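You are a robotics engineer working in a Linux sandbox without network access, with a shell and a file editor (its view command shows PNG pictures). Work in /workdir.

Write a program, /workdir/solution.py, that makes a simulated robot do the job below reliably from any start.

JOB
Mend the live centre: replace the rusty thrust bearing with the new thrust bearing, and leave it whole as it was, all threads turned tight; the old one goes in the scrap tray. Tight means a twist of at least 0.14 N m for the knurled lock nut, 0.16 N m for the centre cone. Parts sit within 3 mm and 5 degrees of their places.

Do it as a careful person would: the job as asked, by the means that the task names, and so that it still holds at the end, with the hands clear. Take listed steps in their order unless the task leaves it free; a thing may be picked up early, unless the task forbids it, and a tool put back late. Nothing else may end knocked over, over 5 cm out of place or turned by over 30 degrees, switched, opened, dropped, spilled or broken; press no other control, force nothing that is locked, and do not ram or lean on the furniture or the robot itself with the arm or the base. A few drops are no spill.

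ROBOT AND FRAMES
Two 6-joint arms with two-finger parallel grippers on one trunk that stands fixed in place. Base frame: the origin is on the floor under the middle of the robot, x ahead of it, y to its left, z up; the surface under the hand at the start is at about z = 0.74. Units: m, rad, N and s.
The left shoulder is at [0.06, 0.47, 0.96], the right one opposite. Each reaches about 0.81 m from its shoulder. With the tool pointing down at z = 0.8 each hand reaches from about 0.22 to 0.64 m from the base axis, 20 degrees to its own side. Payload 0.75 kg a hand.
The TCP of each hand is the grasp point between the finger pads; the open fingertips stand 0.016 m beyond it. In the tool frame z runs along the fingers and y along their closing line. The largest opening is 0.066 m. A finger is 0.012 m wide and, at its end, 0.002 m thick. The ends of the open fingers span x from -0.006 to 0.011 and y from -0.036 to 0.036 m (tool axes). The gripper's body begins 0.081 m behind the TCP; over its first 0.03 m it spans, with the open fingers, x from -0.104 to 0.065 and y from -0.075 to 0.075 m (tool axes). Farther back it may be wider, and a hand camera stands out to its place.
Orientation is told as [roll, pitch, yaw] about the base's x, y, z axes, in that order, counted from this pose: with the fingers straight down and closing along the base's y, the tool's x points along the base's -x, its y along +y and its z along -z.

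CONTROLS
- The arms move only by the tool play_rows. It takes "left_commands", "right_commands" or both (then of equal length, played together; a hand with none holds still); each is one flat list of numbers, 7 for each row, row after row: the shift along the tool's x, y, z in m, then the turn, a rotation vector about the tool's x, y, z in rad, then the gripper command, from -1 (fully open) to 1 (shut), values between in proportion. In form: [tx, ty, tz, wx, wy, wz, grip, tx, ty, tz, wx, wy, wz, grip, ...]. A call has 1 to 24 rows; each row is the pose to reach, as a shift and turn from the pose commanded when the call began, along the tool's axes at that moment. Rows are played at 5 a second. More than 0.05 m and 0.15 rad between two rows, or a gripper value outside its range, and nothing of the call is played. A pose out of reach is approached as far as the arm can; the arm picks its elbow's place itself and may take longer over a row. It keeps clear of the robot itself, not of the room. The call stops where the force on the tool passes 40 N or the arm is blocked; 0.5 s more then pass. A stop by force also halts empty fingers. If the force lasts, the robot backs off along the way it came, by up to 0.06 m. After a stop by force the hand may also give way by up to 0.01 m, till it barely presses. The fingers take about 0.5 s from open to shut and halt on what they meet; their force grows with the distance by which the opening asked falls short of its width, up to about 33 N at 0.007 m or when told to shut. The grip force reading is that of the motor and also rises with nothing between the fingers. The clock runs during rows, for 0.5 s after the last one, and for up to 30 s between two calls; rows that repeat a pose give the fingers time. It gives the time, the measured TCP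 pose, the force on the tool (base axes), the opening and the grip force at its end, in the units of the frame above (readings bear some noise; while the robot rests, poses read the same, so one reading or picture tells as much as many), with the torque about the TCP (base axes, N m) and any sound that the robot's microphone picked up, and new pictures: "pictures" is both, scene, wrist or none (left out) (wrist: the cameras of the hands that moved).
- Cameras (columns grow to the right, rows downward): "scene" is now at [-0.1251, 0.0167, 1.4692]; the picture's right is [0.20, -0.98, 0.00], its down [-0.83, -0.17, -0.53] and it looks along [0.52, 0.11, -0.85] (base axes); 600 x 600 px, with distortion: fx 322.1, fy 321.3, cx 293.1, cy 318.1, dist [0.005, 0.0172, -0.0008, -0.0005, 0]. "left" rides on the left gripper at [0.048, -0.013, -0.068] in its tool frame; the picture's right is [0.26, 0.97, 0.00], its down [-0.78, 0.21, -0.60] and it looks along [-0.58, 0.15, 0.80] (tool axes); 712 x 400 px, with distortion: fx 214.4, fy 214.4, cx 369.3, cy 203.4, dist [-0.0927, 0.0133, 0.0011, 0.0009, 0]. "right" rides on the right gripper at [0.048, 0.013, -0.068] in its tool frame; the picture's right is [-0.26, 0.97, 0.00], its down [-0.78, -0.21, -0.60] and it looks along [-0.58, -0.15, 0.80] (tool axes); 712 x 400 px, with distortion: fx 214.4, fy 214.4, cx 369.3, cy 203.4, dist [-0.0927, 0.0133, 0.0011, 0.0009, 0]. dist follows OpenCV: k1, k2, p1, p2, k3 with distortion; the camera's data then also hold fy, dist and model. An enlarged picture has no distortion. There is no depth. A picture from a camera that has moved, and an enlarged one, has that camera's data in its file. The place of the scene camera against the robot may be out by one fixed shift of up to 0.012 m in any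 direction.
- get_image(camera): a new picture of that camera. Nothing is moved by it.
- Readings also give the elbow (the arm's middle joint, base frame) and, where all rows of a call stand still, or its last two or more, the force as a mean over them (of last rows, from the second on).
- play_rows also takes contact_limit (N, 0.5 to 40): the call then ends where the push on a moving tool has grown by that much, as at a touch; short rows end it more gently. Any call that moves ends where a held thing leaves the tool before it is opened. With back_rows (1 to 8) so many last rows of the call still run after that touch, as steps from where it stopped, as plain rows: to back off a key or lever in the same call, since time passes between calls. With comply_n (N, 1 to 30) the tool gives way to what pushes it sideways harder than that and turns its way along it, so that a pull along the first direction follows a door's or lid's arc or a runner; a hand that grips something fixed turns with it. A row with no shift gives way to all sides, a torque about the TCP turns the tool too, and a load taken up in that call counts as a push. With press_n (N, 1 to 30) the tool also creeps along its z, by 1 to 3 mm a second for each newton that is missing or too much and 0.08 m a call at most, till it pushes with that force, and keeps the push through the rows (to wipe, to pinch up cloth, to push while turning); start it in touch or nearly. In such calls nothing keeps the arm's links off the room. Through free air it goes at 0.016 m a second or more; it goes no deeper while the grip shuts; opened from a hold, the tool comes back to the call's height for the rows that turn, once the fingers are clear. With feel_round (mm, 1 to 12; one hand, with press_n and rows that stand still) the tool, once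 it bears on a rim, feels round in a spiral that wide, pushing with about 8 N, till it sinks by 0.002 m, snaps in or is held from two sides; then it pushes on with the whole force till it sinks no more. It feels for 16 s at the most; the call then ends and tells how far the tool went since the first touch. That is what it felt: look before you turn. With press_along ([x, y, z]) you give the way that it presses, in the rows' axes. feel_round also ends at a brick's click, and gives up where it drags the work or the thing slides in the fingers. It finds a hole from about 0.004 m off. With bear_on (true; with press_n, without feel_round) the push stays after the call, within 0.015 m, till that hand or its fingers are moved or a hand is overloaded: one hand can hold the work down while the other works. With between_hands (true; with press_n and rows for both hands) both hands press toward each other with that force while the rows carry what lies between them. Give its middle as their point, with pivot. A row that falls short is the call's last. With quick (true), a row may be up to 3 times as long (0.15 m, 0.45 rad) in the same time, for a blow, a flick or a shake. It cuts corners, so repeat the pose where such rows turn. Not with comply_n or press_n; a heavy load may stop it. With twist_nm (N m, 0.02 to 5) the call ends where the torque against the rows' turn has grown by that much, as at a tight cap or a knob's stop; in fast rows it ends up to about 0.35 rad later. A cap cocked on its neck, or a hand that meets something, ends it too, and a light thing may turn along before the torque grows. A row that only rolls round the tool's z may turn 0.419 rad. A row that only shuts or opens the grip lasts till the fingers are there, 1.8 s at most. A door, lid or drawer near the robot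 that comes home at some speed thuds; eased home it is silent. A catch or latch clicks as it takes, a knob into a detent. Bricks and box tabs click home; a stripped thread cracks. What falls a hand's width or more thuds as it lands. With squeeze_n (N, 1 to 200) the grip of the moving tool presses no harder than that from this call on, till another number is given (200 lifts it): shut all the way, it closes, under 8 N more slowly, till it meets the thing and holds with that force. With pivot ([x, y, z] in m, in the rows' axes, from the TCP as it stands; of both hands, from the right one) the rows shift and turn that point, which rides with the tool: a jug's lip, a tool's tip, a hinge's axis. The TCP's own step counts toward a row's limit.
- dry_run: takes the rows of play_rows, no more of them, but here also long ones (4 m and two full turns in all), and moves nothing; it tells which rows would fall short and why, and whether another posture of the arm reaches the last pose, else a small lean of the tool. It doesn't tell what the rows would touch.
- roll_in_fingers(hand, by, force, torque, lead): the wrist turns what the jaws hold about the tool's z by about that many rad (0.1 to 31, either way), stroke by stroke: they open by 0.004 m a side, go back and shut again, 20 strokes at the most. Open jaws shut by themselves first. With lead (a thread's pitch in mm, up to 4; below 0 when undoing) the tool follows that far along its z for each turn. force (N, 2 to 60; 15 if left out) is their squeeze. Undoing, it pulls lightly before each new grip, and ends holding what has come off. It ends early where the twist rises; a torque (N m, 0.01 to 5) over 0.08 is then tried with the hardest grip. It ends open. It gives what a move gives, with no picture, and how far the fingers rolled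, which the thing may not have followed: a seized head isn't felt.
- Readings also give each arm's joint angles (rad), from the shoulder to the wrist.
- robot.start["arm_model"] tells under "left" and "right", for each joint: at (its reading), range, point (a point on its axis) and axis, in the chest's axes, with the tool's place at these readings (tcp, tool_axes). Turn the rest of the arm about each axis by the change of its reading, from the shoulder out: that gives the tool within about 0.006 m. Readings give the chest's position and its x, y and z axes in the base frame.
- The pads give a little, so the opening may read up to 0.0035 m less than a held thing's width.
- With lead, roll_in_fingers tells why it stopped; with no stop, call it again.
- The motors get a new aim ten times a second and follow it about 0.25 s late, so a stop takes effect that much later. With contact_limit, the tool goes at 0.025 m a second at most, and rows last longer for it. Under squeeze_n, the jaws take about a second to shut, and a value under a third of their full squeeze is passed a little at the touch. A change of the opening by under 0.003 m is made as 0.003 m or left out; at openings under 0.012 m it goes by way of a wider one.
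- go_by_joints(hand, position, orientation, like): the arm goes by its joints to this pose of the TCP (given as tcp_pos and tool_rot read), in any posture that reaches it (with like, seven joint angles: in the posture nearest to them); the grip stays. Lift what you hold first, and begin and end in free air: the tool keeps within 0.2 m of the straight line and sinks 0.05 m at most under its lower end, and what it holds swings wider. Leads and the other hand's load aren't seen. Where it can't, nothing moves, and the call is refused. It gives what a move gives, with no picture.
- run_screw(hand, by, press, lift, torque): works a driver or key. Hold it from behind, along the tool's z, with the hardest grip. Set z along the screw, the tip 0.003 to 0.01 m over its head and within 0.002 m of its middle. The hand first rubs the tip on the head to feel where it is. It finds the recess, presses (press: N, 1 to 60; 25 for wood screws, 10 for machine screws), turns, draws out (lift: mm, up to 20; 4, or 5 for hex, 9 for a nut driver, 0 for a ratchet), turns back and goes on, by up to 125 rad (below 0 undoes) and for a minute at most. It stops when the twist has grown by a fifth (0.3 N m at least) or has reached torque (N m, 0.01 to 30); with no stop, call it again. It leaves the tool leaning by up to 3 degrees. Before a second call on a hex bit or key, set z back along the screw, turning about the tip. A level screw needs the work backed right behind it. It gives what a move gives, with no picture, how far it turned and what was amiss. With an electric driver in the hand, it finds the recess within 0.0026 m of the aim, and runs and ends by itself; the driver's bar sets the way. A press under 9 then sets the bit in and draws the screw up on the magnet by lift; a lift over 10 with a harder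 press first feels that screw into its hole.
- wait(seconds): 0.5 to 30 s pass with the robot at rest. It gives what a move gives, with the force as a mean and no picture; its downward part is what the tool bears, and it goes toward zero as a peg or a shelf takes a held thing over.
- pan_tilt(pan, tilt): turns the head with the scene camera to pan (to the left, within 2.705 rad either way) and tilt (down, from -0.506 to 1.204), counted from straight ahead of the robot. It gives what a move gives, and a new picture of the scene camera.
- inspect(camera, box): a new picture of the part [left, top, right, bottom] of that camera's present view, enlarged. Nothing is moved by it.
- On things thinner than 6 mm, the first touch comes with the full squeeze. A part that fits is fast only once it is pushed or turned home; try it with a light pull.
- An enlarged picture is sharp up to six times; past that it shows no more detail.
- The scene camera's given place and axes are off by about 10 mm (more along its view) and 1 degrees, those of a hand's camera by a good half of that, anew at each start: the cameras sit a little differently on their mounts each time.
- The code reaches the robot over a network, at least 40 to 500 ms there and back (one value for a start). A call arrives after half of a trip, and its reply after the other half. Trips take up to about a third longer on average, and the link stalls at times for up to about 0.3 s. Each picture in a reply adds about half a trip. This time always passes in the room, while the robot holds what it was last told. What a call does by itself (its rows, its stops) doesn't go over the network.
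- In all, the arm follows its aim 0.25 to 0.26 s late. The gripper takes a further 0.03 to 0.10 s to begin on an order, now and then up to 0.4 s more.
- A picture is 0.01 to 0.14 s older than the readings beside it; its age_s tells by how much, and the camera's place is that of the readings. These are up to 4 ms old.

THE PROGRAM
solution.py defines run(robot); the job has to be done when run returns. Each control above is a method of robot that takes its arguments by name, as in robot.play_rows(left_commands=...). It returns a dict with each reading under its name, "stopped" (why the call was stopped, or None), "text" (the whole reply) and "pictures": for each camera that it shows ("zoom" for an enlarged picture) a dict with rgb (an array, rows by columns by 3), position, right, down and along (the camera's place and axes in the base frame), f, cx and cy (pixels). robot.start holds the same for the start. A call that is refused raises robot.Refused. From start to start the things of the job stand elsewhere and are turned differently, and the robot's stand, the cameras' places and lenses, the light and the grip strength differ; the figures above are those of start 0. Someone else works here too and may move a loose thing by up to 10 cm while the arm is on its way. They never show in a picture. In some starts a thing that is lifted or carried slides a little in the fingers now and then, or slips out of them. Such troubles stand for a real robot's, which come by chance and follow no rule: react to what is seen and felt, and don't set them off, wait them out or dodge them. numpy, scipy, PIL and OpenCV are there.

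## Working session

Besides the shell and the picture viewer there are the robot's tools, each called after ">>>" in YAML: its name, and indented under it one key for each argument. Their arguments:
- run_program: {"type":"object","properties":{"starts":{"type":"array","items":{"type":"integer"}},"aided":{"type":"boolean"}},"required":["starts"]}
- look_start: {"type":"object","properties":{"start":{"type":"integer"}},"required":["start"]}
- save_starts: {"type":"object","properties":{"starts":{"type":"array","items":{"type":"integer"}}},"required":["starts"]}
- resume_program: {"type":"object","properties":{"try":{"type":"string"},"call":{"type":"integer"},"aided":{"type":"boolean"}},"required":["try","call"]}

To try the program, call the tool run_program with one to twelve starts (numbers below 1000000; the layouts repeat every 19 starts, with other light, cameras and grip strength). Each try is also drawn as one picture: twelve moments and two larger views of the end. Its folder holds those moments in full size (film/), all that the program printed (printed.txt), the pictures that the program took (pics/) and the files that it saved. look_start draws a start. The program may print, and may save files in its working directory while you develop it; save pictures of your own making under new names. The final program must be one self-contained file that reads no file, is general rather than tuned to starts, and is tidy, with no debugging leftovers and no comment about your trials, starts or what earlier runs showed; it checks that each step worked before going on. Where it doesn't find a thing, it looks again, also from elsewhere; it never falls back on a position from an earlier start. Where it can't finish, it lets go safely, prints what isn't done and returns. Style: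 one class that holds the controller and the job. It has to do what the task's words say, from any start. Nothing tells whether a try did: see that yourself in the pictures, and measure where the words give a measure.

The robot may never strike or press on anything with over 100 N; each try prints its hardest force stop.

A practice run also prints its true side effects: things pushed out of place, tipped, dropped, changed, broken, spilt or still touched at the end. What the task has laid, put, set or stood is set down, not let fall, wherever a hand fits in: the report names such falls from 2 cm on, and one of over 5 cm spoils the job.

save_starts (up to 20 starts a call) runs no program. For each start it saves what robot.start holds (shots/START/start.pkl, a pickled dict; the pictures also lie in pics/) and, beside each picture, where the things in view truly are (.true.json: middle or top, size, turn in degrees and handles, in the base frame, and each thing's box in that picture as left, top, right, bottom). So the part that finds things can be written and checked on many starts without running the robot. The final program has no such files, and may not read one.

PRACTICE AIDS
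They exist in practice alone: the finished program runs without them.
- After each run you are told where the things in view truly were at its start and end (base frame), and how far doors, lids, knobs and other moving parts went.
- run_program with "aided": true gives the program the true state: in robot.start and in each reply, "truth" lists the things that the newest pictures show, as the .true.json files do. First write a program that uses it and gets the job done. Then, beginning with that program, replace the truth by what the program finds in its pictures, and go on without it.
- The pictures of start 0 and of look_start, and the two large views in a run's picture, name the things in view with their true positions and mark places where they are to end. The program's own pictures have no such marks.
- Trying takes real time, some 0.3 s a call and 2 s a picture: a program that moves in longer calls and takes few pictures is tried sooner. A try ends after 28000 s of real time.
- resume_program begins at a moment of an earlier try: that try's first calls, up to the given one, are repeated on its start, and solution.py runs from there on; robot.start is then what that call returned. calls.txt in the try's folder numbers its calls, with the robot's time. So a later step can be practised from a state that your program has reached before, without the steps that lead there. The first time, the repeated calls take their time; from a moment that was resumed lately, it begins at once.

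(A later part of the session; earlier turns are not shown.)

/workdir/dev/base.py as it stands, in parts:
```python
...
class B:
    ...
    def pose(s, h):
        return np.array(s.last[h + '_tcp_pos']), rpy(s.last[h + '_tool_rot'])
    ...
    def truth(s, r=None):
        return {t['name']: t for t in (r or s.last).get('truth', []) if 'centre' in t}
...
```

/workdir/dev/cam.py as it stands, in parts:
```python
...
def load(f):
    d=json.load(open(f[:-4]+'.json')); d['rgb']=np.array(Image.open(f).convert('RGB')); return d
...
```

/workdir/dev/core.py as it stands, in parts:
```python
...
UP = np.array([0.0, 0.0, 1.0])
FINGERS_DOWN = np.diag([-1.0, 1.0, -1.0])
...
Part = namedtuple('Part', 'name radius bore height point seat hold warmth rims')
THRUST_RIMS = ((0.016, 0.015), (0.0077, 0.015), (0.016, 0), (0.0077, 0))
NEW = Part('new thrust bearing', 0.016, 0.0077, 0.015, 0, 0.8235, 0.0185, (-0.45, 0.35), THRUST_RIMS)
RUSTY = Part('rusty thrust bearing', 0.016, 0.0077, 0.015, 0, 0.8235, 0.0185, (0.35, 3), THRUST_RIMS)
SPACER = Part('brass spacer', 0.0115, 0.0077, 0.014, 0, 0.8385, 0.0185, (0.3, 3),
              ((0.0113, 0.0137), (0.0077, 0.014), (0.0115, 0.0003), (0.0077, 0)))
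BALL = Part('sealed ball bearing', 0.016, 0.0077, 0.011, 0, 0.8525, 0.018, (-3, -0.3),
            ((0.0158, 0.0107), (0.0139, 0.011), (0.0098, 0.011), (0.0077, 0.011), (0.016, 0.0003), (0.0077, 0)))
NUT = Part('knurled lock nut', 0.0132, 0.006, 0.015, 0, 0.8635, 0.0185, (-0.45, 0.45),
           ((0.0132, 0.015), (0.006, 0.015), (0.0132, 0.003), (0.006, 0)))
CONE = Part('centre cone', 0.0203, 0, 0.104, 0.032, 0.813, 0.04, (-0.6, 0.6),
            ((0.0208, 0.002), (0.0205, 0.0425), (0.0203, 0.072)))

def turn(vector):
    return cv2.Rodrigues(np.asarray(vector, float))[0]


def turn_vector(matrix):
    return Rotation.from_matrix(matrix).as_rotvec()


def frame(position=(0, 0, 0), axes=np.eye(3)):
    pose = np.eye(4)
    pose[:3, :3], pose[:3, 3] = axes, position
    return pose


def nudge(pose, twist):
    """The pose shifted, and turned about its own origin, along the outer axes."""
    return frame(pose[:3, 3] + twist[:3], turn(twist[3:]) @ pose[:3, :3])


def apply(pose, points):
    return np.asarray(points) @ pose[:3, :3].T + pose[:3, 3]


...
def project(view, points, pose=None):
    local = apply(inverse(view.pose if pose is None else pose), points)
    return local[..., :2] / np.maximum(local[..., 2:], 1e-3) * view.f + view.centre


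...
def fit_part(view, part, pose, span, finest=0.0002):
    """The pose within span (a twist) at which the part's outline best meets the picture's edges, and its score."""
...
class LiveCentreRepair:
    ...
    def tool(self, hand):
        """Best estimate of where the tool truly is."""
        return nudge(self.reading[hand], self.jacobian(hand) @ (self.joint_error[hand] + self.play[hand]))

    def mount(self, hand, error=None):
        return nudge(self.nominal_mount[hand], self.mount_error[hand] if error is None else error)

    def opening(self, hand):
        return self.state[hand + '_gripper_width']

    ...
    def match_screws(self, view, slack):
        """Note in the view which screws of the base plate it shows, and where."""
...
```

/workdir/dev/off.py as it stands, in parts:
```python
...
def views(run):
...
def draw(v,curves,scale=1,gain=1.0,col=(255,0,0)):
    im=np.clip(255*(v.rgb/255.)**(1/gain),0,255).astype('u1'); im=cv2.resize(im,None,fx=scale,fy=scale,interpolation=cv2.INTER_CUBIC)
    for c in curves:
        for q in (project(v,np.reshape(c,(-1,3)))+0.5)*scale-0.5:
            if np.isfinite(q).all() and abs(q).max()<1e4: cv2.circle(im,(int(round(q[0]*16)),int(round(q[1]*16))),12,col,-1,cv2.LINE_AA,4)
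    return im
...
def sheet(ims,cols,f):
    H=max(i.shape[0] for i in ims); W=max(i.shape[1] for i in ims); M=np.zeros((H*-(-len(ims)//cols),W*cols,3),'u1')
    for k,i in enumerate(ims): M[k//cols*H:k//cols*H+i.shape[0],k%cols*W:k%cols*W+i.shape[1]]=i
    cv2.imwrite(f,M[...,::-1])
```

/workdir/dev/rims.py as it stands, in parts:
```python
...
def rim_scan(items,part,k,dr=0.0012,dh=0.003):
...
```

View /tmp/m1.png

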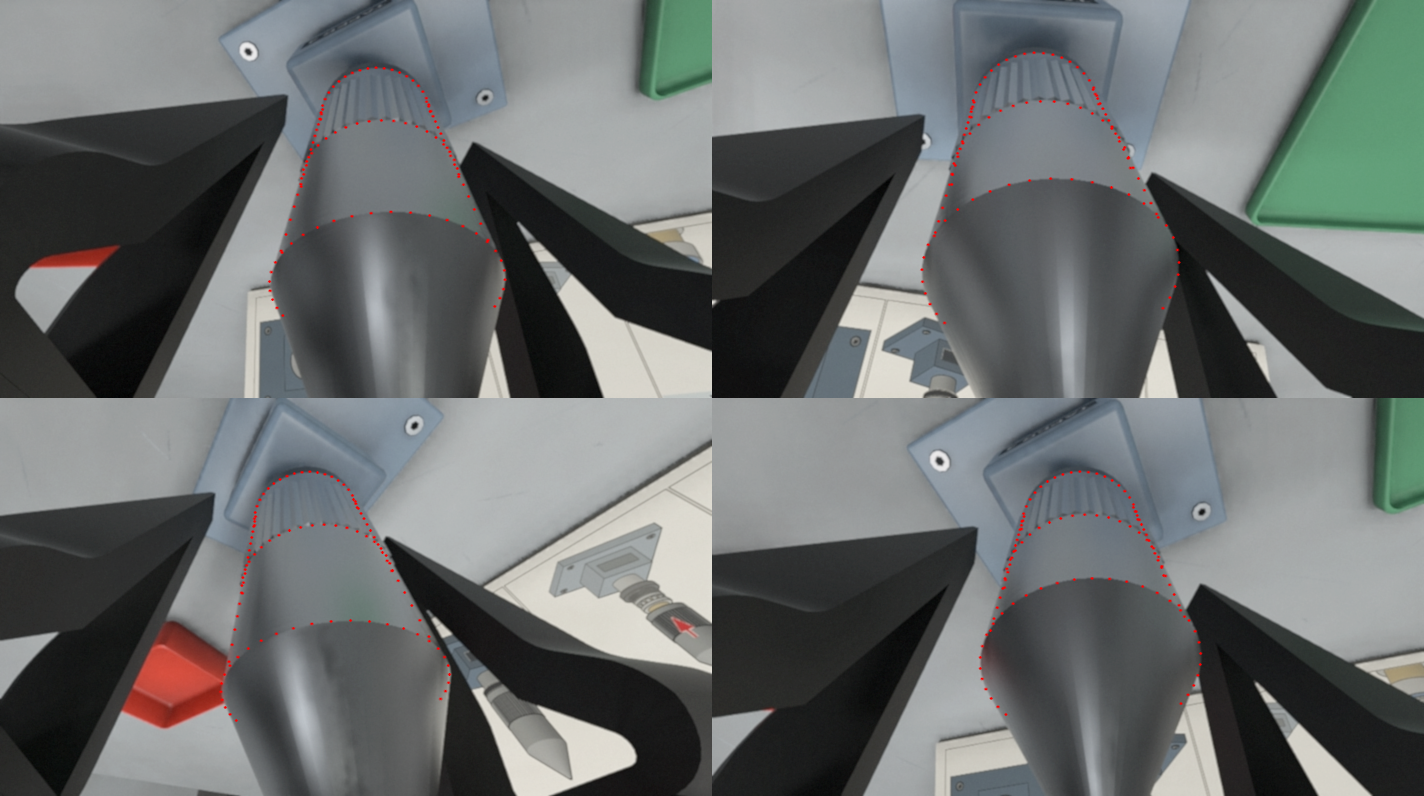

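```bash
cd /workdir; sed -i "s/CONE = Part('centre cone', 0.0203, 0, 0.104, 0.032, 0.813, 0.04,/CONE = Part('centre cone', 0.0209, 0, 0.104, 0.032, 0.813, 0.036,/; s/((0.0208, 0.002), (0.0205, 0.0425), (0.0203, 0.072))/((0.0207, 0.0004), (0.0207, 0.0415), (0.0209, 0.0718))/" dev/core.py
cat > /tmp/a.py <<'E'
import sys; sys.path.insert(0,'/workdir/dev')
from rims import *
import cam
def grab(run,part,name):
    out=[]
    for n,mk in views(run).items():
        j,v=mk(); t=v.truth.get(name)
        if v.camera!='left' or not t: continue
        b=np.array(t['centre'])-UP*part.height/2; T=j.tool('left'); q=project(v,np.array(t['centre'])); d=np.linalg.norm(v.pose[:3,3]-b)
        rad=part.radius/d*v.f
        if not(rad<q[0]<712-rad and rad<q[1]<400-rad) or d>0.13 or t['tilt']>3: continue
        held=abs(j.opening('left')-2*part.radius)<0.003 and np.linalg.norm(T[:2,3]-b[:2])<0.006 and T[2,3]-b[2]<0.03
        P=frame(b,T[:3,:3]@FINGERS_DOWN) if held and run!='011_start0' else frame(b)
        seat=np.linalg.norm(b-[.43,.13,part.seat])<0.0015
        if seat: P=frame([.43,.13,part.seat])
        out.append((v,P,seat,run,n))
    return out
for part,name in ((NUT,'knurled lock nut'),(BALL,'sealed ball bearing'),(SPACER,'brass spacer'),(NEW,'thrust bearing')):
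    G=[g for r in ('011_start0','014_start0','015_start0') for g in grab(r,part,name)]
    for it in range(3):
        items=[]
        for v,P,seat,run,n in G:
            Q,s=fit_part(v,part,P,[.003,.003,0 if seat else .003,0,0,0])
            if s>0.3: items.append((v,Q,seat,(Q[:3,3]-P[:3,3])*1e3,s))
        o=[rim_scan([i[:2] for i in items],part,k,0.0006,0.0008) for k in range(len(part.rims))]
        part=part._replace(rims=[(float(a),float(b)) for a,b,_ in o])
    print(name,len(items),sum(i[2] for i in items),part.rims,[round(float(np.mean(x[2])),2) for x in o],'mean d',np.mean([i[3] for i in items],0),'score',np.mean([i[4] for i in items]))
V=views('019_start0')
for n in V:
    j,v=V[n]()
    if v.camera=='left' and abs(j.opening('left')-.041)<.002 and v.f>500:
        T=j.tool('left'); t=v.truth['centre cone']; v.pose=j.mount('left'); P,s=fit_part(v,CONE,frame([.001,0,.036],FINGERS_DOWN),[.005,0,.006,0,.16,0])
        if s>.2: print(n,P[:3,3]*1e3,np.degrees(turn_vector(P[:3,:3]@FINGERS_DOWN))[1].round(1),round(s,2),apply(T@P,UP*.052),t['centre'],t['tilt'])
E
python3 /tmp/a.py
```

```text
knurled lock nut 36 5 [(0.0132, 0.015), (0.0054, 0.0142), (0.0137, 0.004), (0.0066, 0.0004)] [0.51, 0.51, 0.34, nan] mean d [ 0.2361 -0.0139  1.0451] score 0.43353387516954506
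sealed ball bearing 12 5 [(0.0159, 0.0113), (0.014, 0.0106), (0.0099, 0.0112), (0.0077, 0.0106), (0.0159, -0.0003), (0.0074, 0.0014)] [0.59, 0.59, 0.61, 0.53, 0.48, 0.31] mean d [0.9167 0.0104 0.3958] score 0.5230000216527192
brass spacer 15 5 [(0.0115, 0.0141), (0.0076, 0.0138), (0.0116, 0.0011), (0.0073, 0.002)] [0.57, 0.53, 0.56, 0.31] mean d [ 1.125   0.2    -0.2083] score 0.50019465360603
thrust bearing 15 0 [(0.0157, 0.0156), (0.0077, 0.0146), (0.0162, 0.0012), (0.0072, 0.0022)] [0.59, 0.5, 0.38, 0.58] mean d [ 0.4083 -0.125   0.3583] score 0.5016611960383982
numpy/_core/fromnumeric.py:3860: RuntimeWarning: Mean of empty slice.
  return _methods._mean(a, axis=axis, dtype=dtype,
numpy/_core/_methods.py:144: RuntimeWarning: invalid value encountered in scalar divide
  ret = ret.dtype.type(ret / rcount)
```

```bash
cd /workdir; python3 - <<'E'
import re
s=open('dev/core.py').read()
s=s.replace("THRUST_RIMS = ((0.016, 0.015), (0.0077, 0.015), (0.016, 0), (0.0077, 0))","THRUST_RIMS = ((0.0158, 0.015), (0.0077, 0.0146), (0.016, 0.001), (0.0073, 0.002))")
s=s.replace("((0.0113, 0.0137), (0.0077, 0.014), (0.0115, 0.0003), (0.0077, 0))","((0.0115, 0.0136), (0.0076, 0.0138), (0.0115, 0.001), (0.0073, 0.002))")
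s=s.replace("((0.0158, 0.0107), (0.0139, 0.011), (0.0098, 0.011), (0.0077, 0.011), (0.016, 0.0003), (0.0077, 0))","((0.0159, 0.0107), (0.014, 0.0106), (0.0099, 0.011), (0.0077, 0.0106), (0.016, 0.0005), (0.0074, 0.0014))")
s=s.replace("((0.0132, 0.015), (0.006, 0.015), (0.0132, 0.003), (0.006, 0))","((0.0132, 0.015), (0.0054, 0.0142), (0.0137, 0.004), (0.0058, 0.001))").replace("0.0132, 0.006, 0.015","0.0132, 0.0054, 0.015")
s=s.replace("0.016, 0.0077, 0.015, 0,","0.016, 0.0073, 0.015, 0,").replace("0.0115, 0.0077, 0.014, 0,","0.0115, 0.0073, 0.014, 0,").replace("0.016, 0.0077, 0.011, 0,","0.016, 0.0073, 0.011, 0,")
open('dev/core.py','w').write(s)
E
cat > /tmp/a.py <<'E'
import sys,json,glob; sys.path.insert(0,'/workdir/dev')
from off import *
ims=[]
for run,s in (('012_start5',5),('013_start14',14)):
    V=views(run); j,v=V[4](); _,z=V[7](); c=v.truth['centre cone']['centre']; j.plate=frame([c[0],c[1],.74]); print(j.match_screws(z,.035))
    sp=np.array([.01]*3+[.015]*3); e=least_squares(lambda x:np.r_[(project(z,apply(j.plate,z.screws),nudge(z.reading,x*sp))-z.pixels).ravel()/.3,x],np.zeros(6)).x*sp; v.pose=nudge(v.reading,e)
    for f in glob.glob(f'shots/{s}/pics/*.true.json'):
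        t=json.load(open(f)); t=t if isinstance(t,list) else t.get('things',t)
        for x in t:
            if x['name']=='leaflet': L=x
    print(L); P=frame([*L['centre'][:2],.74],turn(UP*np.radians(L['yaw']+90)))
    line=lambda a,b:apply(P,np.linspace(a,b,25))
    S=v.truth['scrap tray']; Q=frame([*S['centre'][:2],.74],turn(UP*np.radians(S['yaw']))); G=v.truth['green parts tray']; print(S,G); Q2=frame([*G['centre'][:2],.74],turn(UP*np.radians(G['yaw'])))
    ims.append(draw(v,[line([-.0965,-.21,0],[-.0965,.21,0]),line([0,-.21,.265],[0,.21,.265]),line([.03,-.21,.265],[.03,.21,.265]),apply(Q,list(itertools.product((-.06,.06),(-.05,.05),(0,.03)))),apply(Q2,list(itertools.product((-.1,.1),(-.085,.085),(0,.012))))],2,1)[:800,100:950])
sheet(ims,2,'/tmp/m1.png')
E
python3 /tmp/a.py
```

```text
4
{'name': 'leaflet', 'centre': [0.603, 0.24, 0.873], 'size': [0.42, 0.193, 0.265], 'yaw': -97.0, 'tilt': 0, 'foot_top_z': [0.74, 1.005], 'box': [207, 148, 422, 365]}
{'name': 'scrap tray', 'centre': [0.41, -0.09, 0.755], 'size': [0.12, 0.1, 0.03], 'yaw': -90.0, 'tilt': 0, 'foot_top_z': [0.74, 0.77]} {'name': 'green parts tray', 'centre': [0.33, 0.405, 0.746], 'size': [0.2, 0.17, 0.012], 'yaw': -90.0, 'tilt': 0, 'foot_top_z': [0.74, 0.752]}
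4
{'name': 'leaflet', 'centre': [0.572, 0.223, 0.873], 'size': [0.42, 0.193, 0.265], 'yaw': -89.0, 'tilt': 0, 'foot_top_z': [0.74, 1.005], 'box': [210, 162, 468, 358]}
{'name': 'scrap tray', 'centre': [0.41, -0.09, 0.755], 'size': [0.12, 0.1, 0.03], 'yaw': -90.0, 'tilt': 0, 'foot_top_z': [0.74, 0.77]} {'name': 'green parts tray', 'centre': [0.33, 0.405, 0.746], 'size': [0.2, 0.17, 0.012], 'yaw': -90.0, 'tilt': 0, 'foot_top_z': [0.74, 0.752]}
```

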